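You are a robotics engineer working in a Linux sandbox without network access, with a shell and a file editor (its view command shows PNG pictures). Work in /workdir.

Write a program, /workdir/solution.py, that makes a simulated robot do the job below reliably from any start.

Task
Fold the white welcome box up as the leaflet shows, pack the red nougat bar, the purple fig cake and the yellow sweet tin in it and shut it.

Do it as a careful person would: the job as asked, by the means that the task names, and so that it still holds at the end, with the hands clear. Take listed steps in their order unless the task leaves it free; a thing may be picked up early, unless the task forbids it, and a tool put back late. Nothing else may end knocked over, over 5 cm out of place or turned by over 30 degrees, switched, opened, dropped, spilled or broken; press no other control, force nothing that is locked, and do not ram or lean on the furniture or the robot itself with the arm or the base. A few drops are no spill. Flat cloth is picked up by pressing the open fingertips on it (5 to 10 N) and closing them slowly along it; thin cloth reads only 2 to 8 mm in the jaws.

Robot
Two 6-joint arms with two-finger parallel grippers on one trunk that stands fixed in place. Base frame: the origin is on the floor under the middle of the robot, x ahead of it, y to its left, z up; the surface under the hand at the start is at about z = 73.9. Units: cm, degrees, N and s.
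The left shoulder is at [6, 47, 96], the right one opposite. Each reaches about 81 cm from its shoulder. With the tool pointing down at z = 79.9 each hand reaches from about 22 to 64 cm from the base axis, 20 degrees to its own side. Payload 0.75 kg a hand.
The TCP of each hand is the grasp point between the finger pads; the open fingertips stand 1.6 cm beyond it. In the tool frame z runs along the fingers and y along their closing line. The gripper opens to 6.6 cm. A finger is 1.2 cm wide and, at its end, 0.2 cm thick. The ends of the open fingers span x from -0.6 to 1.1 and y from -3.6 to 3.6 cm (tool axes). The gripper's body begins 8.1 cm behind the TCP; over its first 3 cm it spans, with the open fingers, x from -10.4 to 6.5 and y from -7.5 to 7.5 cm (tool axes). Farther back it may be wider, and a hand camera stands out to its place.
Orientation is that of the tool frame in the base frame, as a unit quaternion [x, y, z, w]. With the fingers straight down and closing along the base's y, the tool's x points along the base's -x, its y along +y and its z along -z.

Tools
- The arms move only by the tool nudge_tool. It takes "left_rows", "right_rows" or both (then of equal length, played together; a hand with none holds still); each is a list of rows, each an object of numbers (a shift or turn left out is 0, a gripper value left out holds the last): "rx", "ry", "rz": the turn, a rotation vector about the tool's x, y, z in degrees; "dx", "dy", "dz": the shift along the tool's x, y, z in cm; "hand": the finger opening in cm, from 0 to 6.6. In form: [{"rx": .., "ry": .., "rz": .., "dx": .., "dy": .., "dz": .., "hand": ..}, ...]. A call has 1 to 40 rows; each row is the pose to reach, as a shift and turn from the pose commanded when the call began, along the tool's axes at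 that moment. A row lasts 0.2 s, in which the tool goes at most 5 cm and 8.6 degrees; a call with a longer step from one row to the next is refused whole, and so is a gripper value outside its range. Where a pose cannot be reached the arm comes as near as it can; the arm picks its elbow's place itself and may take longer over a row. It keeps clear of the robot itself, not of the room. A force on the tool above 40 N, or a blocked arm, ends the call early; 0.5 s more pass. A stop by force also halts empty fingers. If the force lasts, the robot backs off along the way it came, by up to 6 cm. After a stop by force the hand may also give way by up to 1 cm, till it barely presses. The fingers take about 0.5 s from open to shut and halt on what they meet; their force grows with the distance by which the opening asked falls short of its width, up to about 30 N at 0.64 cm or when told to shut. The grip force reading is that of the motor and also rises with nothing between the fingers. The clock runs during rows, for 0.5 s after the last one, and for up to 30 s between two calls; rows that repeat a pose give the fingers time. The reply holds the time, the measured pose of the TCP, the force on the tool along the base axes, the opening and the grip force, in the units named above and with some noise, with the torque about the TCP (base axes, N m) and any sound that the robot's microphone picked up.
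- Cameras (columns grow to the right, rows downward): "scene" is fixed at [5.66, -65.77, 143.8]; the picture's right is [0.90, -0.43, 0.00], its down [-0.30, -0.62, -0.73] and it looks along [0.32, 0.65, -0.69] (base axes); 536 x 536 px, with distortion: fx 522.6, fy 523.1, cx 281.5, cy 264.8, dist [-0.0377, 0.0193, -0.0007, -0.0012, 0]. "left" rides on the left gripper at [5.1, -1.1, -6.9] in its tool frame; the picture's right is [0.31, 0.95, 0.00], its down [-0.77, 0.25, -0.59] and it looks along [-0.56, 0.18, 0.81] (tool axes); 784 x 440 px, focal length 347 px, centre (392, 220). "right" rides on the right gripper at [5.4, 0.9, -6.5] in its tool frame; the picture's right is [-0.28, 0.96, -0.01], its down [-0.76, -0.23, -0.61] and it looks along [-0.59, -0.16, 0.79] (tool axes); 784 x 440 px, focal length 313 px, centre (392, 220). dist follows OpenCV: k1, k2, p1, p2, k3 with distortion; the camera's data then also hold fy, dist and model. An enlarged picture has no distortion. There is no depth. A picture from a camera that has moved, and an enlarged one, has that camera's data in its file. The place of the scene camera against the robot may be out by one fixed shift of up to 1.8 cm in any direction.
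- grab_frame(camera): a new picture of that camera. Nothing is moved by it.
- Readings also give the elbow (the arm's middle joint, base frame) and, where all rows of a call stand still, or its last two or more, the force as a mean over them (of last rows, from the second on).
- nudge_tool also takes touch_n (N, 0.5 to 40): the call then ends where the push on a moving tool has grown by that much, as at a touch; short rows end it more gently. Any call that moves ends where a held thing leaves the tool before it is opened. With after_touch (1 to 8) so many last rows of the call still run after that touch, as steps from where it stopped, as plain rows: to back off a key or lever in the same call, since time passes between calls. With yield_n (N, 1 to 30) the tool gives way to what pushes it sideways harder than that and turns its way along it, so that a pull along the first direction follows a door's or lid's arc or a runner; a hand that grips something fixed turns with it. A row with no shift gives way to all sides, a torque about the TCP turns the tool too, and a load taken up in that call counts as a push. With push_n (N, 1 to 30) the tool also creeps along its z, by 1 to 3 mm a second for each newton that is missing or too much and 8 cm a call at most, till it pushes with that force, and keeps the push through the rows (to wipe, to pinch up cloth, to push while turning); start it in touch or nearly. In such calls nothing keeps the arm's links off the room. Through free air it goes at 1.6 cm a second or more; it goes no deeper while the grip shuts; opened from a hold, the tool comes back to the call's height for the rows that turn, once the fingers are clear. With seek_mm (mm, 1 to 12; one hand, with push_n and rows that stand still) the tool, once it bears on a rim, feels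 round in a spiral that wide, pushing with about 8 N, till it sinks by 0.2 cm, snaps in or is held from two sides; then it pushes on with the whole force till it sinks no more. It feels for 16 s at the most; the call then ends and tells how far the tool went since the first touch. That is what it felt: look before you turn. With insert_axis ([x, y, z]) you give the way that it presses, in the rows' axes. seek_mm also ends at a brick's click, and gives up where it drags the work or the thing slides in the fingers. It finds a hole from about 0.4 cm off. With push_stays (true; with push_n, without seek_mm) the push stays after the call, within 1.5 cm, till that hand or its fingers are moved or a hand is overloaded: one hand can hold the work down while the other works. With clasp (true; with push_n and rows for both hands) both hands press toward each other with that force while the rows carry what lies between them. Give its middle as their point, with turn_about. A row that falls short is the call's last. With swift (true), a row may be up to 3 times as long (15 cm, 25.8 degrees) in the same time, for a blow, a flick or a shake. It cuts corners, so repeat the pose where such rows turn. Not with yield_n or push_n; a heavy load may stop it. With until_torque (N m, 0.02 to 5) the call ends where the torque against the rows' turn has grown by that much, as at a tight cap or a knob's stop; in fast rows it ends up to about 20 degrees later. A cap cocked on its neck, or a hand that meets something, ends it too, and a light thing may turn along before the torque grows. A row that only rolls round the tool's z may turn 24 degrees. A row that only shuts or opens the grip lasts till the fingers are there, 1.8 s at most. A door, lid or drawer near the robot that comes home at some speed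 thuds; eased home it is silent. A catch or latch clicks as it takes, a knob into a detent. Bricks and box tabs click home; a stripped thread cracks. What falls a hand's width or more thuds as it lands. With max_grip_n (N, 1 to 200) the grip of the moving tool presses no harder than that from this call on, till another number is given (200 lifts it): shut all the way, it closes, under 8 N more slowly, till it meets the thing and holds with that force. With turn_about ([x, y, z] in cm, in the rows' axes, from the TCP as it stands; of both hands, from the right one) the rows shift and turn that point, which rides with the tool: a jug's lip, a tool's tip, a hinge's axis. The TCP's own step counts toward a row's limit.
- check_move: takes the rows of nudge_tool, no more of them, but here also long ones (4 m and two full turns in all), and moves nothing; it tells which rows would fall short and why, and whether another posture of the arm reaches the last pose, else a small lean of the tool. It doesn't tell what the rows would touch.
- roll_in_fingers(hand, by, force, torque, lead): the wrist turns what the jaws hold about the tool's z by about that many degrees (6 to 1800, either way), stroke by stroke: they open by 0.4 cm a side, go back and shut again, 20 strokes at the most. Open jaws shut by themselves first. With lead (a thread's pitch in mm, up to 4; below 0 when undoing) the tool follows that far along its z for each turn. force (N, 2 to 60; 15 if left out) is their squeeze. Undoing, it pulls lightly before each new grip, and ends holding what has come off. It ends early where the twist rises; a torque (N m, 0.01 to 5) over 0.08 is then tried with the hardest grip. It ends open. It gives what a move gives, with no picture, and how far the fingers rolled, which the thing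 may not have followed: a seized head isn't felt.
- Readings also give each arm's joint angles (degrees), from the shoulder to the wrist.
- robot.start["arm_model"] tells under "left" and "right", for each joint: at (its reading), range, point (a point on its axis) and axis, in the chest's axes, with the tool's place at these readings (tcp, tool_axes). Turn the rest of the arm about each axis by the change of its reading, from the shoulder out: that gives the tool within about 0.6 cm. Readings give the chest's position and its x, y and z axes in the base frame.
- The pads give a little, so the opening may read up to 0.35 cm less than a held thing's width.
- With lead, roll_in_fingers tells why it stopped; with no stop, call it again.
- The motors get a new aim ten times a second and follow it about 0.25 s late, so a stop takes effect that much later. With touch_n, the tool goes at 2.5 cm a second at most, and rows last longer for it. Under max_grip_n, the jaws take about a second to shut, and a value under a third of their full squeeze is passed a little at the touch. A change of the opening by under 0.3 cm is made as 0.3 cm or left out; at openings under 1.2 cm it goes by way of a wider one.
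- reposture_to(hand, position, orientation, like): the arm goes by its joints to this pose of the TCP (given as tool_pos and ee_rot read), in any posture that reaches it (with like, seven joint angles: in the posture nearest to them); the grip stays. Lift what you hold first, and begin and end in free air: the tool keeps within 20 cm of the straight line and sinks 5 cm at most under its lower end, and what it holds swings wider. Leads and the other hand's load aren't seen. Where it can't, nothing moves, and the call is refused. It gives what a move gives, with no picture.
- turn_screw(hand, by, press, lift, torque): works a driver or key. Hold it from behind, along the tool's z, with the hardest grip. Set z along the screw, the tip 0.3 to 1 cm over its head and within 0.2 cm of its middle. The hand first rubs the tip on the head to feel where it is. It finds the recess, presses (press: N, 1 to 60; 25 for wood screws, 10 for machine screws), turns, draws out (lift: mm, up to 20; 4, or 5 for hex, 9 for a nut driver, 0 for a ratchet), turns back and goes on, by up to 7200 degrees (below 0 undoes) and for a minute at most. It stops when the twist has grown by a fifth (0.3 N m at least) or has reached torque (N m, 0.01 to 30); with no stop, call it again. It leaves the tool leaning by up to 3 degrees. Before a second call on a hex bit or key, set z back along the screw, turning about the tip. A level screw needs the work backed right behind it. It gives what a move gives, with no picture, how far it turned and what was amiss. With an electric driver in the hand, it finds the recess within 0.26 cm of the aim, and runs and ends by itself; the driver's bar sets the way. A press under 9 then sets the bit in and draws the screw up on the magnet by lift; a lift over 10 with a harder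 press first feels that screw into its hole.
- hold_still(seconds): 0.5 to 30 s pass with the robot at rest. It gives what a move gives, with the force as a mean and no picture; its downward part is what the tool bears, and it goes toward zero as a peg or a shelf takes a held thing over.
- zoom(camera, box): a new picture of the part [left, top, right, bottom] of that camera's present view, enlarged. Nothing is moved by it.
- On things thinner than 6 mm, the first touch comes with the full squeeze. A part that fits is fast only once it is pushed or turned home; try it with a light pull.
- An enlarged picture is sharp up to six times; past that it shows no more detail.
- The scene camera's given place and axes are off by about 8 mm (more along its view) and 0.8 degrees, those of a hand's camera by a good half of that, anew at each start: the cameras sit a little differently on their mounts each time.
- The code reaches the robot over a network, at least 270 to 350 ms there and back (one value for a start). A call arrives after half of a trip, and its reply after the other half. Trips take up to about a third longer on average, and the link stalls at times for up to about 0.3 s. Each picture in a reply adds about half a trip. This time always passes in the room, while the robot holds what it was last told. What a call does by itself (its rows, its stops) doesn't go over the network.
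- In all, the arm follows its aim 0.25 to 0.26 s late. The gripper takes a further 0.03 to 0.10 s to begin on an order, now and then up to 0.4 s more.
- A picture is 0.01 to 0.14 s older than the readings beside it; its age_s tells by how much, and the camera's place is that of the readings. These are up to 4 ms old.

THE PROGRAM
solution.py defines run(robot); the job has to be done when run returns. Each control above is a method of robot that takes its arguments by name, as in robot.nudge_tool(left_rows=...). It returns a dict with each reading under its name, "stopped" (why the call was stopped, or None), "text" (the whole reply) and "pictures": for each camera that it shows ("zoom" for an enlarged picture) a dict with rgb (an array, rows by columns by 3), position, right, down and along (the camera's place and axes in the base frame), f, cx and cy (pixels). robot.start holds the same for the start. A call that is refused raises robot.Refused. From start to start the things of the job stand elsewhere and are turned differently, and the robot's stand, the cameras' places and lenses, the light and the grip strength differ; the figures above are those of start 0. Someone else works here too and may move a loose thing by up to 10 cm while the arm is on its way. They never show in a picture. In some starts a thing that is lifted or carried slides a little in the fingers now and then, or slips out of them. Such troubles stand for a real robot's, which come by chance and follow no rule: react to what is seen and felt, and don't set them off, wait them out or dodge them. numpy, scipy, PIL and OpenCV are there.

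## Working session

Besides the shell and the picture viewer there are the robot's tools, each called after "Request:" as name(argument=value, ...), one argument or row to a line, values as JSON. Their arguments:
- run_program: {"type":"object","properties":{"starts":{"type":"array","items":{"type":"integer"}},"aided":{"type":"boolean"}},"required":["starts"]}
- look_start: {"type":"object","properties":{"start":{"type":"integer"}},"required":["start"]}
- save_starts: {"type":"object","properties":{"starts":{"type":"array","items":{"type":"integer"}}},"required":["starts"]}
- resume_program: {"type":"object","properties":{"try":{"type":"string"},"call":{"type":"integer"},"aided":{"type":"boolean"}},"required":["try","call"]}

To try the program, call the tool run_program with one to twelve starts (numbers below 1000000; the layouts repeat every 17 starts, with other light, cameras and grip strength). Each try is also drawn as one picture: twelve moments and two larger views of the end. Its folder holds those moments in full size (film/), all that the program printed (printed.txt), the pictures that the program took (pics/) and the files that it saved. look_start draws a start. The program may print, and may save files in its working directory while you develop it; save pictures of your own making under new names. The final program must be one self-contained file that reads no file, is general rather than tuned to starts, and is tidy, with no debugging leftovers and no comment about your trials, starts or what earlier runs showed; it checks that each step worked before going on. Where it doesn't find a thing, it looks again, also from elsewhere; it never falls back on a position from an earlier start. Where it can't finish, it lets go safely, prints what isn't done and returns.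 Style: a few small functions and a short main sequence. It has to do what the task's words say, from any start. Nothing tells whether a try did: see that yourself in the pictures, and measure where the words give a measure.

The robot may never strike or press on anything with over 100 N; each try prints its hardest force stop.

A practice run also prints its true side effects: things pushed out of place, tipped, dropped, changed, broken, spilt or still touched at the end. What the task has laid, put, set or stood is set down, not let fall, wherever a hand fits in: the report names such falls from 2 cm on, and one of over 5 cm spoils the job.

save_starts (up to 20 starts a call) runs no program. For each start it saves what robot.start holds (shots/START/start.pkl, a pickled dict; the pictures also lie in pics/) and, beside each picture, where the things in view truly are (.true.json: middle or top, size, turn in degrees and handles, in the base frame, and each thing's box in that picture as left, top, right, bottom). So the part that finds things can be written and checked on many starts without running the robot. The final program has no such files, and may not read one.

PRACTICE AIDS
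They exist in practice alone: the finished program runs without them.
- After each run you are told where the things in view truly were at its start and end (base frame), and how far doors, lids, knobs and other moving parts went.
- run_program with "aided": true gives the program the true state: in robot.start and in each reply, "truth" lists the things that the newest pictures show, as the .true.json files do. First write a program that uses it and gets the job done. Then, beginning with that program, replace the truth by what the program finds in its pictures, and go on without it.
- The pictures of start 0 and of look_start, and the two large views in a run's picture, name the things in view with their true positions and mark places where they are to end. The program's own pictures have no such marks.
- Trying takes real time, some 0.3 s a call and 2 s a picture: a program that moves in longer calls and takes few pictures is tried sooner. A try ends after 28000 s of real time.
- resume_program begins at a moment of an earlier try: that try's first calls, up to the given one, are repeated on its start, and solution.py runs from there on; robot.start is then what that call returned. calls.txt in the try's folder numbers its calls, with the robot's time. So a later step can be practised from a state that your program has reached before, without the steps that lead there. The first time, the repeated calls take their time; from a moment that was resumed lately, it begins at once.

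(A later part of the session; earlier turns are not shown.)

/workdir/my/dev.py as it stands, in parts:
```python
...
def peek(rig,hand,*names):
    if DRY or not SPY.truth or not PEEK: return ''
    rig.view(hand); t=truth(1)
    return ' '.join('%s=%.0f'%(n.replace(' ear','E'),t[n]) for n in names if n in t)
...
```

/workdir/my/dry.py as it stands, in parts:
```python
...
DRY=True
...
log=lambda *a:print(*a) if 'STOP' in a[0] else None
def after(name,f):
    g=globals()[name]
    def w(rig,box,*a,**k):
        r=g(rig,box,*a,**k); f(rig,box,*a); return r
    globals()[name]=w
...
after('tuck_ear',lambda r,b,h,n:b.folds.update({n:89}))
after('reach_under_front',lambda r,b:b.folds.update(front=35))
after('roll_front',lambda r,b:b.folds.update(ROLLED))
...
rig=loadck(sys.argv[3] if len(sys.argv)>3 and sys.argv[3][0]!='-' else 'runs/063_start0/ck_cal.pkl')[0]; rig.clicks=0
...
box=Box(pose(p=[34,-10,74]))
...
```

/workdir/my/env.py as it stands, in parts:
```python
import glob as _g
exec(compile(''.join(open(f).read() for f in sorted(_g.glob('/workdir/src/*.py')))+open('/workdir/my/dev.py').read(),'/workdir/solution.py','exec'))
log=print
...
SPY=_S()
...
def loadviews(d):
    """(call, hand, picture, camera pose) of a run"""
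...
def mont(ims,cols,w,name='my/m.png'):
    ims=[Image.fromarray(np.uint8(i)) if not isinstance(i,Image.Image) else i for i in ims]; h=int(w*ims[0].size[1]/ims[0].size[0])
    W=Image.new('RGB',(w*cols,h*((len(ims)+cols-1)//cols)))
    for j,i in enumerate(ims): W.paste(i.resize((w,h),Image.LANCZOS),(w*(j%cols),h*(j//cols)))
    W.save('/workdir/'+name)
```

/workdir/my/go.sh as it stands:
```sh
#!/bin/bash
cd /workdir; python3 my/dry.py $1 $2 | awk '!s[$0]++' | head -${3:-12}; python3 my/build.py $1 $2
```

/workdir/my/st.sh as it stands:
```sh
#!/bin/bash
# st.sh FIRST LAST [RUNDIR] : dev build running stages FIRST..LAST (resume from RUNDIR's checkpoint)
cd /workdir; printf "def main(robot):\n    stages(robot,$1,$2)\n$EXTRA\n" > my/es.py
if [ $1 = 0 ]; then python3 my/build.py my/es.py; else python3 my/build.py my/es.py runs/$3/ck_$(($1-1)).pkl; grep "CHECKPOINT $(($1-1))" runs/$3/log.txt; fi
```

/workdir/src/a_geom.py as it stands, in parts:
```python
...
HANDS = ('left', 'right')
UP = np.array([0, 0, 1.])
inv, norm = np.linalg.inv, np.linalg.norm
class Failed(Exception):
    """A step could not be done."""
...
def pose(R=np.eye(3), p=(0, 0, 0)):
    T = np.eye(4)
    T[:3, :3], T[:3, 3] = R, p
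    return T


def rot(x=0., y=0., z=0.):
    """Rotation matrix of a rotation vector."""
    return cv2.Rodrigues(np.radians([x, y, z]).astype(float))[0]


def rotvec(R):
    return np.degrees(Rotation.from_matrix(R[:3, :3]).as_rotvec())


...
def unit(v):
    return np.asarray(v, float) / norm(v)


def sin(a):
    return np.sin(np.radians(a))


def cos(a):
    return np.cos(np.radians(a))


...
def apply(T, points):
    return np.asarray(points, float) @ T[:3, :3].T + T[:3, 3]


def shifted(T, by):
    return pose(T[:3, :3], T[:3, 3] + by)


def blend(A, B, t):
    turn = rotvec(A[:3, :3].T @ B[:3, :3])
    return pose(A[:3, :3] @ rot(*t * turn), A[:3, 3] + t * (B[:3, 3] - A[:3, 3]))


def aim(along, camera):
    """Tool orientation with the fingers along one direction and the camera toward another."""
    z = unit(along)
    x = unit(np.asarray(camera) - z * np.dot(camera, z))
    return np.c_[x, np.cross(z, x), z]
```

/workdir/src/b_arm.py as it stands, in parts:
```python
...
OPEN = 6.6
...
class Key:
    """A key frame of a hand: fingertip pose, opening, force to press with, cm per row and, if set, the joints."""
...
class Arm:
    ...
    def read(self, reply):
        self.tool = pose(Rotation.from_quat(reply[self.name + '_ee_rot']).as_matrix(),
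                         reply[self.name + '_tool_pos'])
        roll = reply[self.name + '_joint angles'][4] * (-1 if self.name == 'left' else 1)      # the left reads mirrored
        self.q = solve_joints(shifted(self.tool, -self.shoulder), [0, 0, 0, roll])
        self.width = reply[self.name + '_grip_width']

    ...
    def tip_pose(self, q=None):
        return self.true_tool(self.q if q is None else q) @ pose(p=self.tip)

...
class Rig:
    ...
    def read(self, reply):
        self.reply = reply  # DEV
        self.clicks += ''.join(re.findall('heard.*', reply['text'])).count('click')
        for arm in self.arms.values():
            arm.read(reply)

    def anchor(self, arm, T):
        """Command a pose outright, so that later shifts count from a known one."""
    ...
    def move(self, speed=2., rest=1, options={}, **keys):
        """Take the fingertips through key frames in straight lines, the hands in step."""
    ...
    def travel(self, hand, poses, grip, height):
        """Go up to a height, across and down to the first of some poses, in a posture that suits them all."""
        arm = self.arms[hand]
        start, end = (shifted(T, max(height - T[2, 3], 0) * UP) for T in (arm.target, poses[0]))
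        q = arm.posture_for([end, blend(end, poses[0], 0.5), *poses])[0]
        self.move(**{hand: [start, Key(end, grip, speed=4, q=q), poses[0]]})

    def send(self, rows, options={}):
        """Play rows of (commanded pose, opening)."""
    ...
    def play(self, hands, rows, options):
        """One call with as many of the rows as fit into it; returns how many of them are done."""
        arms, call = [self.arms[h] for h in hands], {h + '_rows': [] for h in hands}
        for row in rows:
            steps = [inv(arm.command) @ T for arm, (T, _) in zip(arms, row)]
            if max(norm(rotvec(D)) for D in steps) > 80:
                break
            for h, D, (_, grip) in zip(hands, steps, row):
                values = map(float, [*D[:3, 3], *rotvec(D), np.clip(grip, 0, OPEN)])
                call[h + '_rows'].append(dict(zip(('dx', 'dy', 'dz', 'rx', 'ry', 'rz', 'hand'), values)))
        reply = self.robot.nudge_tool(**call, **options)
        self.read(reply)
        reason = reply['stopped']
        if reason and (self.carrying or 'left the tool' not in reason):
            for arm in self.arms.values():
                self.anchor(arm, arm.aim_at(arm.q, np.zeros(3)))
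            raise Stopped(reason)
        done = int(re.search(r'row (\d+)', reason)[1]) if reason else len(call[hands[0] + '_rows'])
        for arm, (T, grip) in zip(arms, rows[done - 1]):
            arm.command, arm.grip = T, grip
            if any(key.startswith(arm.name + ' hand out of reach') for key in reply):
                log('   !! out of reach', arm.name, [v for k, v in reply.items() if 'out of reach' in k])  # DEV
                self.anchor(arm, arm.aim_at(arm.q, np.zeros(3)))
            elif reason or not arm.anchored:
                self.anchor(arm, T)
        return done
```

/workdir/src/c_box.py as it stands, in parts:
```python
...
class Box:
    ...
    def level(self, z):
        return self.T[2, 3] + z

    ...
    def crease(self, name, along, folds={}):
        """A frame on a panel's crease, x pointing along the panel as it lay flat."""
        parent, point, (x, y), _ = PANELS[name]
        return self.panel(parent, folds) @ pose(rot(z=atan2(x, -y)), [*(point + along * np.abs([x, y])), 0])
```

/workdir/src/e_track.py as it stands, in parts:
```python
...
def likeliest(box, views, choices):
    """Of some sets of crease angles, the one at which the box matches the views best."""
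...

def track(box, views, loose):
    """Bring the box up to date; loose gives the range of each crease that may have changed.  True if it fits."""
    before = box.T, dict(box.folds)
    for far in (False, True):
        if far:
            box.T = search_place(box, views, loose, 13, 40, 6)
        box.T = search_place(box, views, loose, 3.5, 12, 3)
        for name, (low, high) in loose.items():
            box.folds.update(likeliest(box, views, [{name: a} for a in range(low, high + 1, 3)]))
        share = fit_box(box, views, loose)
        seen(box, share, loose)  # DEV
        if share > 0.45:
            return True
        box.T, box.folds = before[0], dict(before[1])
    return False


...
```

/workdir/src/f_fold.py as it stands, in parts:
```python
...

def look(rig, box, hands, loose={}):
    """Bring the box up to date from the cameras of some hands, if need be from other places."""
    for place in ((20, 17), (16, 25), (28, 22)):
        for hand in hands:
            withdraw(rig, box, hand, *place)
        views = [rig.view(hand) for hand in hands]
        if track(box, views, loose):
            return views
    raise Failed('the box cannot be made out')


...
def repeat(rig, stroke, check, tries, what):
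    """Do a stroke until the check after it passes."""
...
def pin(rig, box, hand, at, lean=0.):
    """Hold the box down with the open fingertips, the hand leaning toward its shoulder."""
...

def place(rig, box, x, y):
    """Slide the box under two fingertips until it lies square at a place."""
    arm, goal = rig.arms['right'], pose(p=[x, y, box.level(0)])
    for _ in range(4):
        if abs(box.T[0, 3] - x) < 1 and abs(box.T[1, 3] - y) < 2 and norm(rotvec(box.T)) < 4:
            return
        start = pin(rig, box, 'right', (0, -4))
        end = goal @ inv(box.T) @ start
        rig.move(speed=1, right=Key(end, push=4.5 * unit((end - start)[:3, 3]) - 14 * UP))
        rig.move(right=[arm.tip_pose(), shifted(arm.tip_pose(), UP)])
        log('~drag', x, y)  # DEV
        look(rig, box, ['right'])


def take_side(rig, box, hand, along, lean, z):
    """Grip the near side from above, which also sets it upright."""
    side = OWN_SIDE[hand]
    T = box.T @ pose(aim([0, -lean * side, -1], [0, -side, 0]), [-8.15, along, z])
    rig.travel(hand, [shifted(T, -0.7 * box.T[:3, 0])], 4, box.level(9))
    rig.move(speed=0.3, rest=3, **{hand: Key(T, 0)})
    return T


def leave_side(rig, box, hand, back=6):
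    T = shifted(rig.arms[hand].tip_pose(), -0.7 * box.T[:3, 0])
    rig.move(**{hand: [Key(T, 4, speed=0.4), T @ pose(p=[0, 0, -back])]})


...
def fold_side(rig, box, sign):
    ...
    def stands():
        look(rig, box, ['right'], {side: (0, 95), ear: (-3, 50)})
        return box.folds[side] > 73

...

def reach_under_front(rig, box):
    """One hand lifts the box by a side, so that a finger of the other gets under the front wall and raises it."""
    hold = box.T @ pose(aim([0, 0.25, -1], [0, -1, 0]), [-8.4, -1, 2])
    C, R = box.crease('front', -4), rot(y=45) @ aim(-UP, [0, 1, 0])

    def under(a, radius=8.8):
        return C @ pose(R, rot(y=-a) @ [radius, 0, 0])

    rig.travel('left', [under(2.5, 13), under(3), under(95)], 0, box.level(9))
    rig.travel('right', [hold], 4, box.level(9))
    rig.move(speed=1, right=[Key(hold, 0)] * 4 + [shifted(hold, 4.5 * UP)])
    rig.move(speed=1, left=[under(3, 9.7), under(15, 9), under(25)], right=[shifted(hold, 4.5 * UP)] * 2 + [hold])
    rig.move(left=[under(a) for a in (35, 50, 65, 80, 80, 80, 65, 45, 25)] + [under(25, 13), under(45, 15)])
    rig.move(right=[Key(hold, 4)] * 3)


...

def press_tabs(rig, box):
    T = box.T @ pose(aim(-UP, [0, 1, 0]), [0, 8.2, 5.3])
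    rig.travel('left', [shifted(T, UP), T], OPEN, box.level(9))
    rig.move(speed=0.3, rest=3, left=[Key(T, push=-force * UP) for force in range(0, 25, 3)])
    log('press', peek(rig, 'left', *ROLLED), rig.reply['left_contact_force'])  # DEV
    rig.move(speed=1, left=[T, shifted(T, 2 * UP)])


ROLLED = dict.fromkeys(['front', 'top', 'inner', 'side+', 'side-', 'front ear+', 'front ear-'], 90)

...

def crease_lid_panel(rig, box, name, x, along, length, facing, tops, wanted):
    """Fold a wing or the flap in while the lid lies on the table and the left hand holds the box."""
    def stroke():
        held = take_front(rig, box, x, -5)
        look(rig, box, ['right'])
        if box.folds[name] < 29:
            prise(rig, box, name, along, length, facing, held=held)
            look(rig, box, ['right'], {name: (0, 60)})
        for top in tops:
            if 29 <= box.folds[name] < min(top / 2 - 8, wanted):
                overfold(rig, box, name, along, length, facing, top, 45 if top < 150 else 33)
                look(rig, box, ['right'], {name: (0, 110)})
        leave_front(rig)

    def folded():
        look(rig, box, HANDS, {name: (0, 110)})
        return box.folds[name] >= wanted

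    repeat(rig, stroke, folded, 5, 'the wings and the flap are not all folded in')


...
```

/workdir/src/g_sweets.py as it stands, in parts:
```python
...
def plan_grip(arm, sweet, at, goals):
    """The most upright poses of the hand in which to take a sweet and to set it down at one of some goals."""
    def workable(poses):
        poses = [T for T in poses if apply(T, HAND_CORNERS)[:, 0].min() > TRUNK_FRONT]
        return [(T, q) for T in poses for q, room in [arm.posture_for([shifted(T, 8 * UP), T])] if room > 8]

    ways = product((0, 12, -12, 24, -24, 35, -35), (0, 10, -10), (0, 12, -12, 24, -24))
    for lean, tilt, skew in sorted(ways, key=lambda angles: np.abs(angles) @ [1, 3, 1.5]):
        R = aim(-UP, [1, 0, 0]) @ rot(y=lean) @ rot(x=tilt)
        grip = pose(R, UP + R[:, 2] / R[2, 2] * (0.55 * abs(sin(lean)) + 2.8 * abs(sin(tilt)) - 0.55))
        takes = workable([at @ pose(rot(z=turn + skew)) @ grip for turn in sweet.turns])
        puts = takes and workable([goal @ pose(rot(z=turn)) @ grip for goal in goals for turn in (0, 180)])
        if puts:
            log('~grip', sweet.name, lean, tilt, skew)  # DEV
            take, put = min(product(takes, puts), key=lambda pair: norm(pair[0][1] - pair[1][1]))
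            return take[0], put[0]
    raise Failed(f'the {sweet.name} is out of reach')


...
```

```bash
cd /workdir
python3 - <<'E'
import re
p='src/f_fold.py'; s=open(p).read()
a=s.index('def reach_under_front'); b=s.index('def press_tabs')
s=s[:a]+'''def on_inner_wall(box, front, over, x, force=0, backed=True):
    """Key frame of the left hand with one fingertip on the inner wall and, if backed, the other behind the front wall."""
    def panel(front):
        top = min(0.65 * over, 74)
        return inv(box.T) @ box.panel('inner', {'front': front, 'top': top, 'inner': over - top})

    point, tilt = [x, 17.6, -0.2], min(35, 0.6 * (176 - over)) if backed else 45
    width = backed * max(9 - apply(panel(90), point)[1], 0) / cos(tilt)
    R = aim([0, -sin(tilt), -cos(tilt)], [-1, 0, 0])
    return Key(box.T @ pose(R, apply(panel(front), point) + R[:, 1] * width / 2), width, force * (box.T @ panel(front))[:3, 2])


def raise_front(rig, box):
    """One hand lifts the box by a side; a finger of the other gets under the front wall, raises it and bends its top over."""
    C, R = box.crease('front', -5), rot(y=45) @ aim(-UP, [0, 1, 0])

    def under(a, radius=8.8):
        return C @ pose(R, rot(y=-a) @ [radius, 0, 0])

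    steps = [(a, 0, 2) for a in (35, 50, 65, 80, 90)] + [(90, a, 5) for a in range(17, 86, 17)] + [(90, 45, 0), (65, 35, 0), (35, 25, 0)]
    keys = [on_inner_wall(box, front, over, -5, force, False) for front, over, force in steps]
    rig.travel('left', [under(2.5, 13), under(3), keys[9].T], 0, box.level(9))
    hold = take_side(rig, box, 'right', -1, 0.25, 2)
    rig.move(speed=1, right=shifted(hold, 4.5 * UP))
    rig.move(speed=1, left=[under(3, 9.7), under(15, 9), under(25)], right=[shifted(hold, 4.5 * UP)] * 2 + [hold])
    rig.move(speed=1.2, left=keys, right=[Key(hold, push=key.push * [-1, -1, 0] - 5 * UP) for key in keys])
    leave_side(rig, box, 'right')


def hold_sides(rig, box):
    """Lay the right fingers across the back ears and draw them down and together, which sets both sides upright."""
    def key(z, grip, force):
        return Key(box.T @ pose(aim([0, cos(40), -sin(40)], UP), [0, -2.4, z]), grip, -force * UP, 0.3)

    keys = [key(*k) for k in ((5.5, OPEN, 0), (4.4, OPEN, 2), (4.1, 6, 5), (3.8, 5.3, 8), (3.5, 4.6, 11), (3.2, 4, 14))]
    rig.travel('right', [keys[0].T], OPEN, box.level(9))
    rig.move(right=[k for k in keys[1:] for _ in range(2)])
    return keys[::-1]


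def roll_front(rig, box):
    """Take the inner wall over the ears and down, squeeze the double wall shut and push its tabs into their slots."""
    def astride(y, z, grip, force=0):
        return Key(box.T @ pose(aim(-UP, [-1, 0, 0]), [0, y, z]), grip, -force * UP)

    hook = box.folds['top'] + box.folds['inner']
    keys = [on_inner_wall(box, a, hook - 10, 0) for a in np.linspace(box.folds['front'] - 15, 90, 5)]
    keys += [on_inner_wall(box, 90, a, 0, min(3, (176 - a) / 25)) for a in np.linspace(hook, 176, 14)]
    letting_go = hold_sides(rig, box)
    rig.travel('left', [key.T for key in keys[::3]], keys[0].grip, box.level(12))
    rig.move(speed=1, left=keys)
    log('roll', peek(rig, 'left', *ROLLED), rig.arms['left'].width, (rig.arms['left'].tip_pose() - rig.arms['left'].target)[:3, 3])  # DEV
    rig.move(speed=0.4, left=[astride(7.95, 2, 2.3)] * 2 + [astride(7.65, 0.9, 2.9)] * 2)
    for _ in range(5):
        rig.move(speed=0.3, rest=8, left=astride(8.3, 1, 0))
        log('squeeze', peek(rig, 'left', *ROLLED), rig.arms['left'].width, (rig.arms['left'].tip_pose() - rig.arms['left'].target)[:3, 3])  # DEV
        if rig.arms['left'].width < 1:
            break
    rig.move(rest=10, options={'max_grip_n': 16}, left=[astride(8.3, 0.8, 0, force) for force in np.linspace(6, 24, 15)])
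    log('pushed', peek(rig, 'left', *ROLLED), rig.arms['left'].width, (rig.arms['left'].tip_pose() - rig.arms['left'].target)[:3, 3])  # DEV
    rig.move(options={'max_grip_n': 200}, left=[astride(8.3, 0.9, 0)] * 2 + [astride(8.2, 1, 3)] * 3 + [astride(8.2, 8, 3)])
    rig.move(right=letting_go)


'''+s[b:]
a=s.index("ROLLED = dict"); b=s.index('def crease_lid_panel')
s=s[:a]+'''ROLLED = dict.fromkeys(['front', 'top', 'inner', 'side+', 'side-'], 90)
SPRUNG = [{'front': front, 'top': 0.6 * hook, 'inner': 0.4 * hook, 'side+': 79, 'side-': 79}
          for front in range(0, 70, 4) for hook in range(0, 2 * front + 1, 15)]


def fold_front(rig, box):
    """Raise the front wall, roll the inner wall over the ears and press on it until its tabs click."""
    clicks = rig.clicks

    def stroke():
        if box.folds['top'] + box.folds['inner'] < 22:
            place(rig, box, 35, -11)
            raise_front(rig, box)
        else:
            place(rig, box, 35, -6.5)
            (roll_front if box.folds['front'] < 80 else press_tabs)(rig, box)

    def locked():
        look(rig, box, HANDS, SPRUNG + [ROLLED])
        return box.folds['front'] > 80 and rig.clicks > clicks

    repeat(rig, stroke, locked, 8, 'the front wall does not lock')


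'''+s[b:]
s=s.replace("def look(rig, box, hands, loose={}):","def look(rig, box, hands, *loose):").replace("            return views\n","            return\n")
s=s.replace("{side: (0, 95), ear: (-3, 50)}","angles(side, 0, 95), angles(ear, -3, 50)")
s=re.sub(r"\{(name|'back'): \((\d+), (\d+)\)\}",r"angles(\1, \2, \3)",s)
a=s.index('def place('); b=s.index('def take_side')
s=s[:a]+'''def place(rig, box, x, y):
    """Slide the box under the fingertips until it lies square at a place; to turn with them it has to slide to and fro."""
    arm, goal = rig.arms['right'], pose(p=[x, y, box.level(0)])
    for _ in range(5):
        turn = norm(rotvec(box.T))
        if abs(box.T[0, 3] - x) < 1 and abs(box.T[1, 3] - y) < 2 and turn < 4:
            return
        way, legs = [pin(rig, box, 'right', (0, -4))], 1 + int(turn / 2.5)
        way += [shifted(blend(box.T, goal, i / legs) @ inv(box.T) @ way[0], [0, 3 * (-1) ** i * (i < legs), 0])
                for i in range(1, legs + 1)]
        rig.move(speed=1, right=[Key(T, push=4.5 * unit((B - A)[:3, 3]) - 14 * UP) for A, B in zip(way, way[1:]) for T in (A, B)])
        rig.move(right=[arm.tip_pose(), shifted(arm.tip_pose(), UP)])
        log('~drag', x, y)  # DEV
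        box.T = goal
        look(rig, box, ['right'])
    raise Failed('the box cannot be slid into place')


'''+s[b:]
open(p,'w').write(s)

p='src/e_track.py'; s=open(p).read()
s=s.replace('''def track(box, views, loose):
    """Bring the box up to date; loose gives the range of each crease that may have changed.  True if it fits."""
    before = box.T, dict(box.folds)
''','''def angles(name, low, high):
    return [{name: a} for a in range(low, high + 1, 3)]


def track(box, views, groups):
    """Bring the box up to date; each group lists the states that some of its creases may be in.  True if it fits."""
    before, loose = (box.T, dict(box.folds)), [name for choices in groups for name in choices[0]]
''').replace('''        for name, (low, high) in loose.items():
            box.folds.update(likeliest(box, views, [{name: a} for a in range(low, high + 1, 3)]))
''','''        for choices in groups:
            box.folds.update(likeliest(box, views, choices))
''')
open(p,'w').write(s)

p='src/b_arm.py'; s=open(p).read()
s=s.replace('''            arm.command, arm.grip = T, grip
            if any(''','''            arm.command, arm.grip = T, grip
        for arm in self.arms.values():
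            if any(''').replace('''            elif reason or not arm.anchored:
                self.anchor(arm, T)''','''            elif reason or (arm in arms and not arm.anchored):
                self.anchor(arm, arm.command)''')
s=s.replace('''Key(end, grip, speed=4, q=q), poses[0]]})
''','''Key(end, grip, speed=4, q=q), poses[0]]})
        servo(arm)  # DEV
''')
open(p,'w').write(s)
open('my/dev.py','a').write('''def servo(a):
    if not DRY:
        with open('servo.txt','a') as f: print(SPY.n,int(a.name=='right'),*np.round(np.r_[a.goal,a.q-a.goal,a.direction,(a.tip_pose()-a.target)[:3,3]],3),file=f)
''')
s=open('my/dry.py').read()
s=s.replace("after('reach_under_front',lambda r,b:b.folds.update(front=35))","after('raise_front',lambda r,b:b.folds.update(front=50,top=30,inner=12))")
open('my/dry.py','w').write(s)
E
sed -i "s/key=lambda angles: np.abs(angles)/key=lambda way: np.abs(way)/" src/g_sweets.py
python3 my/dry.py 3 3 | awk '!s[$0]++'; nproc; my/st.sh 0 7
```

```text
-- roll the front wall over 6
fold_front>raise_front>travel l 20 table=1.6 
fold_front>raise_front>take_side>travel r 27 plat=1.8 
fold_front>raise_front>take_side r 6 plat=2.1 
fold_front>raise_front lr 13 table=1.5 
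fold_front>raise_front>leave_side r 6 plat=1.8 
fold_front>place>place r 6 body=1.6inner 
fold_front>place>place r 3 body=1.6inner 
fold_front>roll_front>hold_sides r 14 table=1.5 body=1.5lid 
fold_front>roll_front l 33 body=-1.2inner 
fold_front>roll_front l 7 body=0.4inner 
fold_front>roll_front l 11 body=0.5inner 
fold_front>roll_front l 25 body=0.3inner 
fold_front>roll_front l 10 body=0.4inner 
fold_front>roll_front r 10 table=1.5 body=1.5lid 
time [120.40000000000002]
2
```

Request:
run_program(
  starts=[1,5,8],
  aided=true,
)

```text
start 1: the program ran to its end; ended at 1355 s after 565 calls; force stops 3, the hardest at 40 N; side effects: none; picture: runs/067_start1/film.png
truly, at the start (base frame, cm): white welcome box middle [40.7, -24.0, 74.0], turned 162.0 degrees; red nougat bar middle [38.0, 25.9, 74.8], turned -131.0 degrees; white welcome box inside top [40.7, -24.1, 74.1], turned 162.0 degrees; purple fig cake middle [44.0, 9.7, 74.8], turned 175.0 degrees; yellow sweet tin middle [32.3, 7.5, 74.8], turned 10.0 degrees; white welcome box right front ear middle [33.9, -10.0, 74.0], turned to -0.0 degrees (shut 90.0, open 0.0); white welcome box right side middle [30.5, -20.8, 74.0], turned to -0.0 degrees (shut 90.0, open 0.0); white welcome box inner wall middle [45.8, -7.8, 74.0], turned to -0.0 degrees (shut 90.0, open 0.0); white welcome box wall top middle [45.0, -10.5, 74.0], turned to -0.0 degrees (shut 90.0, open 0.0); white welcome box front wall middle [44.1, -13.3, 74.0], turned to -0.0 degrees (shut 90.0, open 0.0); white welcome box right back ear middle [27.1, -31.4, 74.0], turned to 0.0 degrees (shut 90.0, open 0.0); white welcome box back wall middle [37.3, -34.7, 74.0], turned to -0.0 degrees (shut 90.0, open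 0.0); tennis ball middle [60.6, 10.1, 77.5], turned 108.0 degrees; white welcome box left side middle [50.9, -27.2, 74.0], turned to -0.0 degrees (shut 90.0, open 0.0); blue trinket dish middle [60.6, 10.1, 74.8], turned -72.0 degrees; white welcome box left front ear middle [54.3, -16.5, 74.0], turned to -0.0 degrees (shut 90.0, open 0.0)
truly, at the end (base frame, cm): white welcome box middle [33.6, -7.7, 74.0], turned 179.0 degrees; red nougat bar middle [30.7, 31.6, 74.8], turned -120.0 degrees; white welcome box inside top [33.6, -7.9, 74.1], turned 179.0 degrees; purple fig cake middle [39.1, 30.4, 74.8], turned -150.0 degrees; yellow sweet tin middle [38.7, 38.8, 74.8], turned 57.0 degrees; white welcome box wall top middle [33.8, 4.1, 78.4], turned to 32.0 degrees (shut 90.0, open 0.0); white welcome box inner wall middle [33.8, 1.8, 79.7], turned to 71.6 degrees (shut 90.0, open 0.0); white welcome box lid middle [33.1, -29.6, 74.0], turned to -0.0 degrees (shut 90.0, open 0.0); white welcome box front wall middle [33.8, 2.5, 76.0], turned to 52.4 degrees (shut 90.0, open 0.0); white welcome box right back ear middle [27.3, -17.0, 77.0], turned to 67.8 degrees (shut 90.0, open 0.0); white welcome box right front ear middle [28.0, 0.9, 77.0], turned to 88.0 degrees (shut 90.0, open 0.0); white welcome box left back ear middle [39.8, -17.2, 77.2], turned to 67.4 degrees (shut 90.0, open 0.0); white welcome box left front ear middle [39.9, 0.7, 77.3], turned to 87.2 degrees (shut 90.0, open 0.0); white welcome box back wall middle [33.3, -18.9, 74.0], turned to -0.0 degrees (shut 90.0, open 0.0); white welcome box right lid wing middle [23.4, -29.7, 74.0], turned to 1.2 degrees (shut 90.0, open 0.0); white welcome box left lid wing middle [42.8, -30.1, 74.0],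 turned to 1.0 degrees (shut 90.0, open 0.0)
truly, parts that move: white welcome box right front ear turns from 90 (shut) to 0 (open) degrees: -0 at the start, -18.8 to 160.9 on the way, 88 at the end; white welcome box right side turns from 90 (shut) to 0 (open) degrees: -0 at the start, -0.2 to 145.8 on the way, 79 at the end; white welcome box inner wall turns from 90 (shut) to 0 (open) degrees: -0 at the start, -0 to 121.3 on the way, 71.6 at the end; white welcome box wall top turns from 90 (shut) to 0 (open) degrees: -0 at the start, -0 to 61.5 on the way, 32 at the end; white welcome box front wall turns from 90 (shut) to 0 (open) degrees: -0 at the start, -0 to 91.5 on the way, 52.4 at the end; white welcome box right back ear turns from 90 (shut) to 0 (open) degrees: 0 at the start, -20.3 to 159.1 on the way, 67.8 at the end; white welcome box back wall turns from 90 (shut) to 0 (open) degrees: -0 at the start, -1.4 to 3.6 on the way, -0 at the end; white welcome box left side turns from 90 (shut) to 0 (open) degrees: -0 at the start, -0.2 to 140.9 on the way, 72.5 at the end
  return _methods._mean(a, axis=axis, dtype=dtype,
  ret = um.true_divide(

start 5: the program ran to its end; ended at 1593 s after 667 calls; force stops 2, the hardest at 40 N; side effects: none; picture: runs/067_start5/film.png
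truly, at the start (base frame, cm): white welcome box middle [44.4, -16.1, 73.5], turned -173.0 degrees; red nougat bar middle [28.2, 9.2, 74.3], turned -108.0 degrees; white welcome box inside top [44.4, -16.3, 73.7], turned -173.0 degrees; purple fig cake middle [44.3, 10.0, 74.4], turned 17.0 degrees; yellow sweet tin middle [34.8, 9.1, 74.4], turned -111.0 degrees; white welcome box back wall middle [45.8, -27.3, 73.5], turned to -0.0 degrees (shut 90.0, open 0.0); white welcome box right side middle [33.8, -17.5, 73.5], turned to -0.0 degrees (shut 90.0, open 0.0); white welcome box right back ear middle [35.2, -28.6, 73.5], turned to 0.0 degrees (shut 90.0, open 0.0); white welcome box left side middle [55.0, -14.8, 73.5], turned to -0.0 degrees (shut 90.0, open 0.0); white welcome box left back ear middle [56.4, -25.9, 73.5], turned to 0.0 degrees (shut 90.0, open 0.0); white welcome box front wall middle [43.0, -5.0, 73.5], turned to -0.0 degrees (shut 90.0, open 0.0); white welcome box right front ear middle [32.4, -6.3, 73.5], turned to -0.0 degrees (shut 90.0, open 0.0); white welcome box lid middle [47.1, -37.9, 73.5], turned to 0.0 degrees (shut 90.0, open 0.0); white welcome box right lid wing middle [37.5, -39.4, 73.5], turned to 0.0 degrees (shut 90.0, open 0.0); white welcome box wall top middle [42.7, -2.1, 73.5], turned to -0.0 degrees (shut 90.0, open 0.0); white welcome box left front ear middle [53.6, -3.7, 73.5], turned to -0.0 degrees (shut 90.0, open 0.0)
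truly, at the end (base frame, cm): white welcome box middle [38.7, 0.5, 73.5], turned -176.0 degrees; red nougat bar middle [32.3, 32.5, 74.3], turned -90.0 degrees; white welcome box inside top [38.7, 0.4, 73.7], turned -176.0 degrees; purple fig cake middle [40.5, 31.5, 74.4], turned 30.0 degrees; yellow sweet tin middle [39.6, 39.7, 74.4], turned -69.0 degrees; white welcome box lid flap middle [40.3, -22.8, 89.6], turned to 34.0 degrees (shut 90.0, open 0.0); white welcome box wall top middle [38.1, 8.9, 78.7], turned to 82.7 degrees (shut 90.0, open 0.0); white welcome box front wall middle [38.1, 9.2, 76.1], turned to 89.5 degrees (shut 90.0, open 0.0); white welcome box inner wall middle [38.1, 8.5, 76.2], turned to 96.4 degrees (shut 90.0, open 0.0); white welcome box lid middle [40.0, -17.9, 80.9], turned to 44.7 degrees (shut 90.0, open 0.0); white welcome box right lid wing middle [32.5, -17.1, 82.3], turned to 97.9 degrees (shut 90.0, open 0.0); white welcome box left lid wing middle [47.8, -16.0, 82.3], turned to 83.5 degrees (shut 90.0, open 0.0); white welcome box right side middle [30.6, 0.0, 76.1], turned to 90.6 degrees (shut 90.0, open 0.0); white welcome box left side middle [46.9, 1.1, 76.1], turned to 88.7 degrees (shut 90.0, open 0.0); tennis ball middle [57.0, 15.3, 77.1], turned 20.0 degrees; white welcome box back wall middle [39.5, -10.6, 73.9], turned to 9.2 degrees (shut 90.0, open 0.0)
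truly, parts that move: white welcome box back wall turns from 90 (shut) to 0 (open) degrees: -0 at the start, -9.8 to 30.4 on the way, 9.2 at the end; white welcome box right side turns from 90 (shut) to 0 (open) degrees: -0 at the start, -0.1 to 136.2 on the way, 90.6 at the end; white welcome box right back ear turns from 90 (shut) to 0 (open) degrees: 0 at the start, -2.9 to 158.9 on the way, 87 at the end; white welcome box left side turns from 90 (shut) to 0 (open) degrees: -0 at the start, -0.1 to 142.5 on the way, 88.7 at the end; white welcome box left back ear turns from 90 (shut) to 0 (open) degrees: 0 at the start, -13.2 to 160.1 on the way, 87.1 at the end; white welcome box front wall turns from 90 (shut) to 0 (open) degrees: -0 at the start, -0.3 to 90.4 on the way, 89.5 at the end; white welcome box right front ear turns from 90 (shut) to 0 (open) degrees: -0 at the start, -3.3 to 164.3 on the way, 89.6 at the end; white welcome box lid turns from 90 (shut) to 0 (open) degrees: 0 at the start, -5.9 to 92.2 on the way, 44.7 at the end

start 8: the program ran to its end; ended at 369 s after 149 calls; force stops 0; side effects: none; picture: runs/067_start8/film.png
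truly, at the start (base frame, cm): white welcome box middle [42.2, -15.2, 74.9], turned 146.0 degrees; red nougat bar middle [35.0, 7.5, 75.7], turned 68.0 degrees; white welcome box inside top [42.1, -15.3, 75.1], turned 146.0 degrees; purple fig cake middle [44.7, 17.9, 75.8], turned 172.0 degrees; yellow sweet tin middle [44.7, 10.7, 75.8], turned -64.0 degrees; white welcome box back wall middle [35.9, -24.5, 74.9], turned to -0.0 degrees (shut 90.0, open 0.0); white welcome box right side middle [33.4, -9.1, 74.9], turned to 0.0 degrees (shut 90.0, open 0.0); white welcome box left side middle [51.1, -21.2, 74.9], turned to -0.0 degrees (shut 90.0, open 0.0); white welcome box left back ear middle [44.7, -30.5, 74.9], turned to 0.0 degrees (shut 90.0, open 0.0); white welcome box lid middle [29.8, -33.3, 74.9], turned to 0.0 degrees (shut 90.0, open 0.0); white welcome box front wall middle [48.6, -5.9, 74.9], turned to -0.0 degrees (shut 90.0, open 0.0); white welcome box right lid wing middle [21.7, -28.1, 74.9], turned to 0.0 degrees (shut 90.0, open 0.0); white welcome box right front ear middle [39.7, 0.1, 74.9], turned to -0.0 degrees (shut 90.0, open 0.0); white welcome box wall top middle [50.2, -3.5, 74.9], turned to -0.0 degrees (shut 90.0, open 0.0); white welcome box left lid wing middle [37.6, -39.0, 74.9], turned to 0.0 degrees (shut 90.0, open 0.0); white welcome box left front ear middle [57.4, -11.9, 74.9], turned to -0.0 degrees (shut 90.0, open 0.0)
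truly, at the end (base frame, cm): white welcome box middle [34.0, -9.2, 74.9], turned 171.0 degrees; red nougat bar middle [34.2, 35.7, 75.7], turned 90.0 degrees; white welcome box inside top [34.0, -9.4, 75.1], turned 171.0 degrees; purple fig cake middle [42.6, 31.6, 75.8], turned -179.0 degrees; yellow sweet tin middle [41.7, 39.8, 75.8], turned -28.0 degrees; white welcome box lid middle [30.8, -30.9, 74.9], turned to 0.0 degrees (shut 90.0, open 0.0); white welcome box left lid wing middle [40.3, -32.7, 74.9], turned to 0.0 degrees (shut 90.0, open 0.0); white welcome box back wall middle [32.4, -20.3, 74.9], turned to -0.0 degrees (shut 90.0, open 0.0); white welcome box right lid wing middle [21.1, -29.8, 74.9], turned to 0.0 degrees (shut 90.0, open 0.0); white welcome box lid flap middle [29.2, -41.0, 74.9], turned to 0.0 degrees (shut 90.0, open 0.0); white welcome box left back ear middle [42.9, -21.9, 74.9], turned to 0.0 degrees (shut 90.0, open 0.0); white welcome box right back ear middle [21.8, -18.7, 74.9], turned to 0.1 degrees (shut 90.0, open 0.0); white welcome box left side middle [44.6, -10.8, 74.9], turned to 0.1 degrees (shut 90.0, open 0.0); white welcome box right side middle [23.4, -7.6, 74.9], turned to 0.1 degrees (shut 90.0, open 0.0); white welcome box front wall middle [35.7, 1.9, 74.9], turned to 0.1 degrees (shut 90.0, open 0.0); white welcome box left front ear middle [46.3, 0.3, 74.9], turned to 0.0 degrees (shut 90.0, open 0.0)
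truly, parts that move: white welcome box back wall turns from 90 (shut) to 0 (open) degrees: -0 at the start, -0 to -0 on the way, -0 at the end; white welcome box right side turns from 90 (shut) to 0 (open) degrees: 0 at the start, 0 to 0.1 on the way, 0.1 at the end; white welcome box left side turns from 90 (shut) to 0 (open) degrees: -0 at the start, -0 to 0.1 on the way, 0.1 at the end; white welcome box left back ear turns from 90 (shut) to 0 (open) degrees: 0 at the start, 0 to 0 on the way, 0 at the end; white welcome box lid turns from 90 (shut) to 0 (open) degrees: 0 at the start, 0 to 0 on the way, 0 at the end; white welcome box front wall turns from 90 (shut) to 0 (open) degrees: -0 at the start, -0 to 0.1 on the way, 0.1 at the end; white welcome box right lid wing turns from 90 (shut) to 0 (open) degrees: 0 at the start, 0 to 0 on the way, 0 at the end; white welcome box right front ear turns from 90 (shut) to 0 (open) degrees: -0 at the start, -0 to -0 on the way, 0 at the end
```

```bash
cd /workdir; for d in $(ls -d runs/* | tail -3); do echo == $d; grep -e CHECKPOINT -e STOPPED -e Failed $d/log.txt | cut -c1-150; done
```

```text
== runs/067_start1
CHECKPOINT 0 call 190 time 418.4
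CHECKPOINT 1 call 315 time 717.3
CHECKPOINT 2 call 375 time 868.6
   !! STOPPED 
   !! STOPPED 
   !! STOPPED 
    raise Failed(what)
<run_path>.Failed: the front wall does not lock
== runs/067_start5
CHECKPOINT 0 call 166 time 360.4
   !! STOPPED 
CHECKPOINT 1 call 309 time 693.2
CHECKPOINT 2 call 369 time 838.2
CHECKPOINT 3 call 445 time 1032.3
CHECKPOINT 4 call 581 time 1368.3
   !! STOPPED 
    raise Failed(what)
<run_path>.Failed: the back wall and the lid are not raised
== runs/067_start8
    raise Failed('the box cannot be slid into place')
<run_path>.Failed: the box cannot be slid into place
```

```bash
cd /workdir; echo == 8; grep -v -e '^~survey' -e '^~  sweet' -e '^~grip' runs/067_start8/log.txt | grep -e see -e drag -e feel | cut -c1-120; echo == 1; grep -v '^~' runs/067_start1/log.txt | awk '/CHECKPOINT 2/,0' | grep -v -e '^  File' -e '^    [a-z~(]' | head -36 | cut -c1-170
```

```text
== 8
  see #108 0.97 [ 42.53 -16.  ] -34.8 err [ 0.3 -0.8] 
~feel right 0.25
~feel right 0.0
~feel right 0.0
~drag 34 -10
  see #122 0.13 [ 38.15 -11.22] -13.3 err [ 2.3 -2.1] 
  see #122 1.00 [36.31 -9.91] -24.7 err [ 0.4 -0.8] 
~drag 34 -10
  see #129 0.25 [ 36.86 -10.38] -16.0 err [ 1.4 -0.6] 
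  see #129 1.00 [ 35.91 -10.55] -20.7 err [ 0.4 -0.7] 
~drag 34 -10
  see #136 0.99 [35.21 -9.84] -15.5 err [ 0.5 -0.8] 
~drag 34 -10
  see #143 0.97 [ 34.88 -10.07] -11.4 err [ 0.6 -0.8] 
~drag 34 -10
  see #149 0.97 [ 34.59 -10.04] -8.9 err [ 0.6 -0.8] 
== 1
CHECKPOINT 2 call 375 time 868.6
  see #381 0.70 [ 34.9  -11.03] 0.3 err [0.4 0.3] 
  see #398 0.68 [ 35.14 -10.94] 0.6 err [0.4 0.4] front=51/45 top=1/28 inner=1 side+=77 side-=79
  see #415 0.74 [ 35.09 -10.64] 1.4 err [0.4 0.4] front=50/47 top=16/29 inner=10/2 side+=77 side-=83
  see #421 0.78 [34.95 -6.44] 1.1 err [0.4 0.4] top=15/29 inner=10/1
roll front=86 top=52 inner=61 side+=84 side-=88 1.87 [ 2.97 -0.17  2.97]
   !! 430 stopped in row 7 (left hand): the force on the tool passed its limit at 40 N (the readings are from after the stop); the commanded pose is now the measured one
   !! STOPPED 
  see #441 0.75 [ 35.   -11.37] -0.2 err [0.4 0.3] front=51 top=30 inner=29 side+=77 side-=83
  see #447 0.75 [35.11 -6.37] -0.3 err [0.3 0.3] 
roll front=90 top=58 inner=121 side+=88 side-=89 1.47 [ 0.33 -0.15  0.28]
squeeze front=90 top=59 inner=121 side+=88 side-=91 0.82 [-0.2  -0.42  0.06]
pushed front=90 top=62 inner=118 side+=89 side-=92 0.84 [-0.2  -0.41  0.17]
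  see #469 0.65 [33.69 -7.12] 0.2 err [0.3 0.3] front=49/52 top=56/34 inner=44/70 side+=77 backE+=91/71 side-=83
  see #475 0.70 [35.12 -6.26] -0.4 err [0.3 0.3] top=56/34 inner=44/69 backE+=91/71
roll front=90 top=9 inner=103 side+=92 side-=92 3.55 [ 0.46 -1.45  2.21]
   !! 484 stopped in row 6 (left hand): the force on the tool passed its limit at 40 N (the readings are from after the stop); the commanded pose is now the measured one
   !! STOPPED 
  see #495 0.66 [35.24 -8.5 ] -1.0 err [0.3 0.2] front=59/52 top=51/28 inner=37/70 side+=77 backE+=91/69 side-=83 backE-=89/81
  see #501 0.68 [35.08 -6.19] -0.4 err [0.4 0.3] front=59/51 top=51/28 inner=37/69 backE+=91/69 backE-=89/81
   !! 508 stopped in row 12 (left hand): the force on the tool passed its limit at 40 N (the readings are from after the stop); the commanded pose is now the measured one
   !! STOPPED 
  see #519 0.64 [34.73 -6.68] -0.4 err [0.2 0.2] front=49/52 top=49/24 inner=39/65 side+=71 backE+=91/68 side-=79 backE-=89/70
roll front=91 top=1 inner=104 side+=82 side-=90 3.63 [ 0.6  -1.15  2.71]
squeeze front=90 top=58 inner=121 side+=88 side-=88 0.82 [-0.14 -0.03 -0.2 ]
pushed front=90 top=61 inner=119 side+=88 side-=88 0.84 [-0.17  0.02 -0.21]
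  see #541 0.64 [34.52 -7.38] -0.3 err [0.3 0.2] front=48/52 top=57/33 inner=45/71 side+=74 backE+=91/68 side-=79 backE-=89/68
   !! 548 stopped in row 24 (left hand): the held thing left the tool; the commanded pose is now the measured one
roll front=90 top=53 inner=116 side+=88 side-=89 1.47 [0.21 0.07 0.07]
squeeze front=90 top=59 inner=121 side+=88 side-=88 0.82 [-0.03 -0.05 -0.1 ]
pushed front=90 top=60 inner=119 side+=88 side-=88 0.82 [-0.03 -0.05  0.03]
  see #565 0.62 [33.91 -7.44] -0.5 err [0.3 0.3] front=49/52 top=57/32 inner=44/72 side+=72 backE+=91/67 side-=80 backE-=89/68
Traceback (most recent call last):
<run_path>.Failed: the front wall does not lock
```

```bash
cd /workdir && grep -v '^~' runs/067_start5/log.txt | awk '/CHECKPOINT 2/,0' | grep -v -e '^  File' -e '^    [~(]' | head -78 | cut -c1-170
```

```text
CHECKPOINT 2 call 369 time 838.2
  see #375 0.79 [ 34.9  -11.02] -0.3 err [ 0.3 -0.7] 
  see #392 0.72 [ 34.99 -11.11] -0.7 err [ 0.3 -0.7] front=50/45 top=4/27 inner=2 side+=82 side-=74
  see #409 0.78 [ 34.93 -10.81] -0.7 err [ 0.3 -0.6] front=50/47 top=17/29 inner=9/2 side+=82 side-=74
  see #415 0.86 [35.37 -6.48] 0.1 err [ 0.4 -0.6] top=16/29 inner=9/1
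roll front=89 top=97 inner=63 side+=92 side-=90 1.78 [ 0.24 -0.32  0.43]
squeeze front=90 top=70 inner=110 side+=92 side-=90 0.82 [ 0.15 -0.08  0.44]
pushed front=90 top=74 inner=106 side+=92 side-=91 0.82 [ 0.15 -0.07  0.37]
  see #437 0.64 [34.45 -6.64] -1.1 err [ 0.4 -0.6] front=86/90 top=85/76 inner=94/103 side+=89 backE+=91/69 side-=88 backE-=91/74
   !! 439 heard: click, click
press front=90 top=90 inner=90 side+=89 side-=89 [0.6, -0.9, 21.5]
  see #445 0.62 [34.46 -6.64] -1.1 err [ 0.4 -0.6] front=86/89 top=87/90 inner=91/89 side+=89 backE+=91/69 side-=89 backE-=90/74
CHECKPOINT 3 call 445 time 1032.3
  see #450 0.52 [32.1  -4.91] -0.1 err [ 0.4 -0.6] backE+=91/69 backE-=90/74
prise wing+ [ 0.11 -0.38 -0.01] w 0.0 0.1 wing+=4
  see #460 0.53 [31.83 -4.82] -0.8 err [ 0.3 -0.6] backE+=91/69 wing+=1 backE-=90/74
  see #466 0.59 [31.78 -4.9 ] -0.8 err [ 0.3 -0.7] backE+=91/69 wing+=2 backE-=90/74
  see #471 0.54 [31.86 -5.09] -0.5 err [ 0.4 -0.6] backE+=91/69 backE-=90/74
prise wing+ [ 0.05 -0.37 -0.02] w 3.8 6.0 wing+=70
  see #481 0.47 [31.76 -4.99] -1.6 err [ 0.4 -0.6] backE+=91/69 wing+=7/34 backE-=90/74
  see #487 0.59 [31.67 -5.04] -1.5 err [ 0.3 -0.6] backE+=91/69 wing+=34 backE-=90/74
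  see #492 0.56 [31.83 -5.15] -0.9 err [ 0.4 -0.5] backE+=91/69 backE-=90/74
over wing+ 140 wing+=114 1.19 [9.5, 1.1, 22.3]
  see #499 0.51 [31.41 -5.25] -3.1 err [ 0.3 -0.5] backE+=91/69 wing+=58/61 backE-=90/74
over wing+ 176 wing+=153 1.91 [-10.8, -9.0, 35.3]
  see #506 0.53 [31.5  -5.25] -2.5 err [ 0.4 -0.5] backE+=91/69 wing+=89 backE-=90/74
  see #512 0.57 [31.46 -5.27] -2.4 err [ 0.4 -0.6] backE+=91/69 wing+=89 backE-=90/74
  see #517 0.57 [40.07 -5.51] -0.5 err [ 0.4 -0.6] backE+=91/69 backE-=90/74
prise wing- [-0.04 -0.07  0.01] w 4.06 5.6 wing-=83
  see #527 0.59 [40.82 -4.87] 0.5 err [ 0.4 -0.7] backE+=91/69 backE-=90/74 wing-=42
over wing- 140 wing-=150 1.39 [-18.1, -9.4, 29.3]
  see #534 0.54 [41.03 -4.77] 1.4 err [ 0.3 -0.7] backE+=91/69 backE-=90/74 wing-=76/82
over wing- 176 wing-=172 2.38 [1.1, 0.9, 23.3]
  see #541 0.58 [41.16 -4.71] 1.4 err [ 0.4 -0.7] backE+=91/69 backE-=90/74 wing-=97
  see #547 0.49 [41.09 -4.63] 1.4 err [ 0.3 -0.6] backE+=91/69 backE-=90/74 wing-=80/98
  see #552 0.56 [41.15 -4.85] 1.4 err [ 0.4 -0.7] backE+=91/69 backE-=90/74 wing-=80/98
  see #558 0.51 [41.07 -4.83] 1.3 err [ 0.4 -0.6] backE+=91/69 backE-=90/74 wing-=80/98
  see #563 0.51 [36.49 -4.99] 0.5 err [ 0.4 -0.7] backE+=91/70 backE-=90/74 wing-=80/98
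prise flap [ 0.39  0.11 -0.03] w 4.16 4.6 flap=80
  see #575 0.54 [36.18 -4.94] -0.4 err [ 0.4 -0.6] flap=0 backE+=91/70 backE-=90/74 wing-=80/98
  see #581 0.50 [36.11 -4.92] -0.4 err [ 0.3 -0.6] flap=107/40 backE+=91/70 backE-=90/74 wing-=80/98
CHECKPOINT 4 call 581 time 1368.3
  see #590 0.49 [36.63 -1.44] -0.4 err [ 0.3 -0.6] flap=107/40 backE+=91/70 backE-=90/74 wing-=80/98
lid up back=15 lid=91
  see #607 0.48 [38.45 -0.48] 4.4 err [ 0.3 -0.8] back=5 lid=0/30 flap=106/40 wing-=80/98
  see #618 0.47 [37.69 -0.95] 1.2 err [ 0.4 -0.8] lid=0/30 flap=107/40 wing-=81/98
lid up back=13 lid=92
   !! 631 stopped in row 2 (left hand): the force on the tool passed its limit at 40 N (the readings are from after the stop); the commanded pose is now the measured one
   !! STOPPED 
    leave_side(rig, box, 'left')
    rig.move(**{hand: [Key(T, 4, spee Stopped('stopped in row 2 (left hand): the force on the tool passed its limit at 40 N (the
  see #639 0.53 [38.76 -0.07] 6.3 err [ 0.5 -1.1] back=11 lid=0/32 flap=107/37 wing-=81/98
  see #650 0.47 [37.61 -0.93] 0.5 err [ 0.4 -0.6] back=11/-0 lid=0/32 flap=107/37 wing-=81/98
lid up back=30 lid=81
  see #667 0.50 [38.99  0.01] 3.8 err [ 0.3 -0.5] back=-1 lid=0/45 flap=107/34 wing-=81/98
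Traceback (most recent call last):
<run_path>.Failed: the back wall and the lid are not raised
```

```bash
cd /workdir && cat my/env.py; cat > my/v.py <<'E'
"""v.py RUNDIR cols width call.. : montage of the views of some calls"""
import sys
exec(open('/workdir/my/env.py').read())
V=loadviews(sys.argv[1]); cols,w=int(sys.argv[2]),int(sys.argv[3])
print(type(V), list(V)[:3] if isinstance(V,dict) else V[0])
E
python3 my/v.py runs/067_start1 3 500; grep -n grab runs/067_start1/calls.txt | awk -F'[: ]' '$2>420{printf "%s ",$2}'
```

```text
import glob as _g
exec(compile(''.join(open(f).read() for f in sorted(_g.glob('/workdir/src/*.py')))+open('/workdir/my/dev.py').read(),'/workdir/solution.py','exec'))
log=print
import json
from PIL import Image
def loadpic(f):
    c=json.load(open(f[:-4]+'.json')); c={k:(np.array(v) if isinstance(v,list) else v) for k,v in c.items()}; c['rgb']=np.array(Image.open(f).convert('RGB')); return c
class _S: pass
SPY=_S()
def loadck(f): return _U(open(f,'rb')).load()[2]
def loadviews(d):
    """(call, hand, picture, camera pose) of a run"""
    pics={}
    for f in sorted(_g.glob(d+'/pics/*.json')):
        c=json.load(open(f)); pics.setdefault(tuple(np.round(c['position'],2)),[]).append(f[:-5]+'.png')
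    for k in pics: pics[k]=[f for f in pics[k] if '/000_' not in f]
    out=[]
    for l in open(d+'/views.txt'):
        w=l.split(); v=np.array(w[2:],float); fs=pics.get(tuple(np.round(v[1:4],2)))
        if fs: out.append((int(w[0]),w[1],fs.pop(0),np.r_[v[4:].reshape(3,4),[[0,0,0,1]]]))
    return out
def mont(ims,cols,w,name='my/m.png'):
    ims=[Image.fromarray(np.uint8(i)) if not isinstance(i,Image.Image) else i for i in ims]; h=int(w*ims[0].size[1]/ims[0].size[0])
    W=Image.new('RGB',(w*cols,h*((len(ims)+cols-1)//cols)))
    for j,i in enumerate(ims): W.paste(i.resize((w,h),Image.LANCZOS),(w*(j%cols),h*(j//cols)))
    W.save('/workdir/'+name)
<class 'list'> (5, 'right', 'runs/067_start1/pics/006_right.png', array([[ -0.  ,   0.99,   0.12,  32.92],
       [  1.  ,  -0.01,   0.05, -19.93],
       [  0.05,   0.12,  -0.99, 116.01],
       [  0.  ,   0.  ,   0.  ,   1.  ]]))
421 429 440 441 447 455 458 460 468 469 475 483 494 495 501 518 519 527 530 532 540 541 551 554 556 564 565 
```

```bash
cd /workdir && cat > my/v.py <<'E'
"""v.py RUNDIR cols width call.. : montage of the views of some calls"""
import sys
exec(open('/workdir/my/env.py').read())
from PIL import ImageDraw
V={v[0]:v for v in loadviews(sys.argv[1])}; ims=[]
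for c in map(int,sys.argv[4:]):
    i=Image.open(V[c][2]).convert('RGB'); ImageDraw.Draw(i).text((5,5),f'{c} {V[c][1]}',fill=(255,0,0),font_size=24); ims.append(i)
mont(ims,int(sys.argv[2]),int(sys.argv[3]))
E
python3 my/v.py runs/067_start1 3 520 429 455 483 527 468 469
```

```text
(no output)
```

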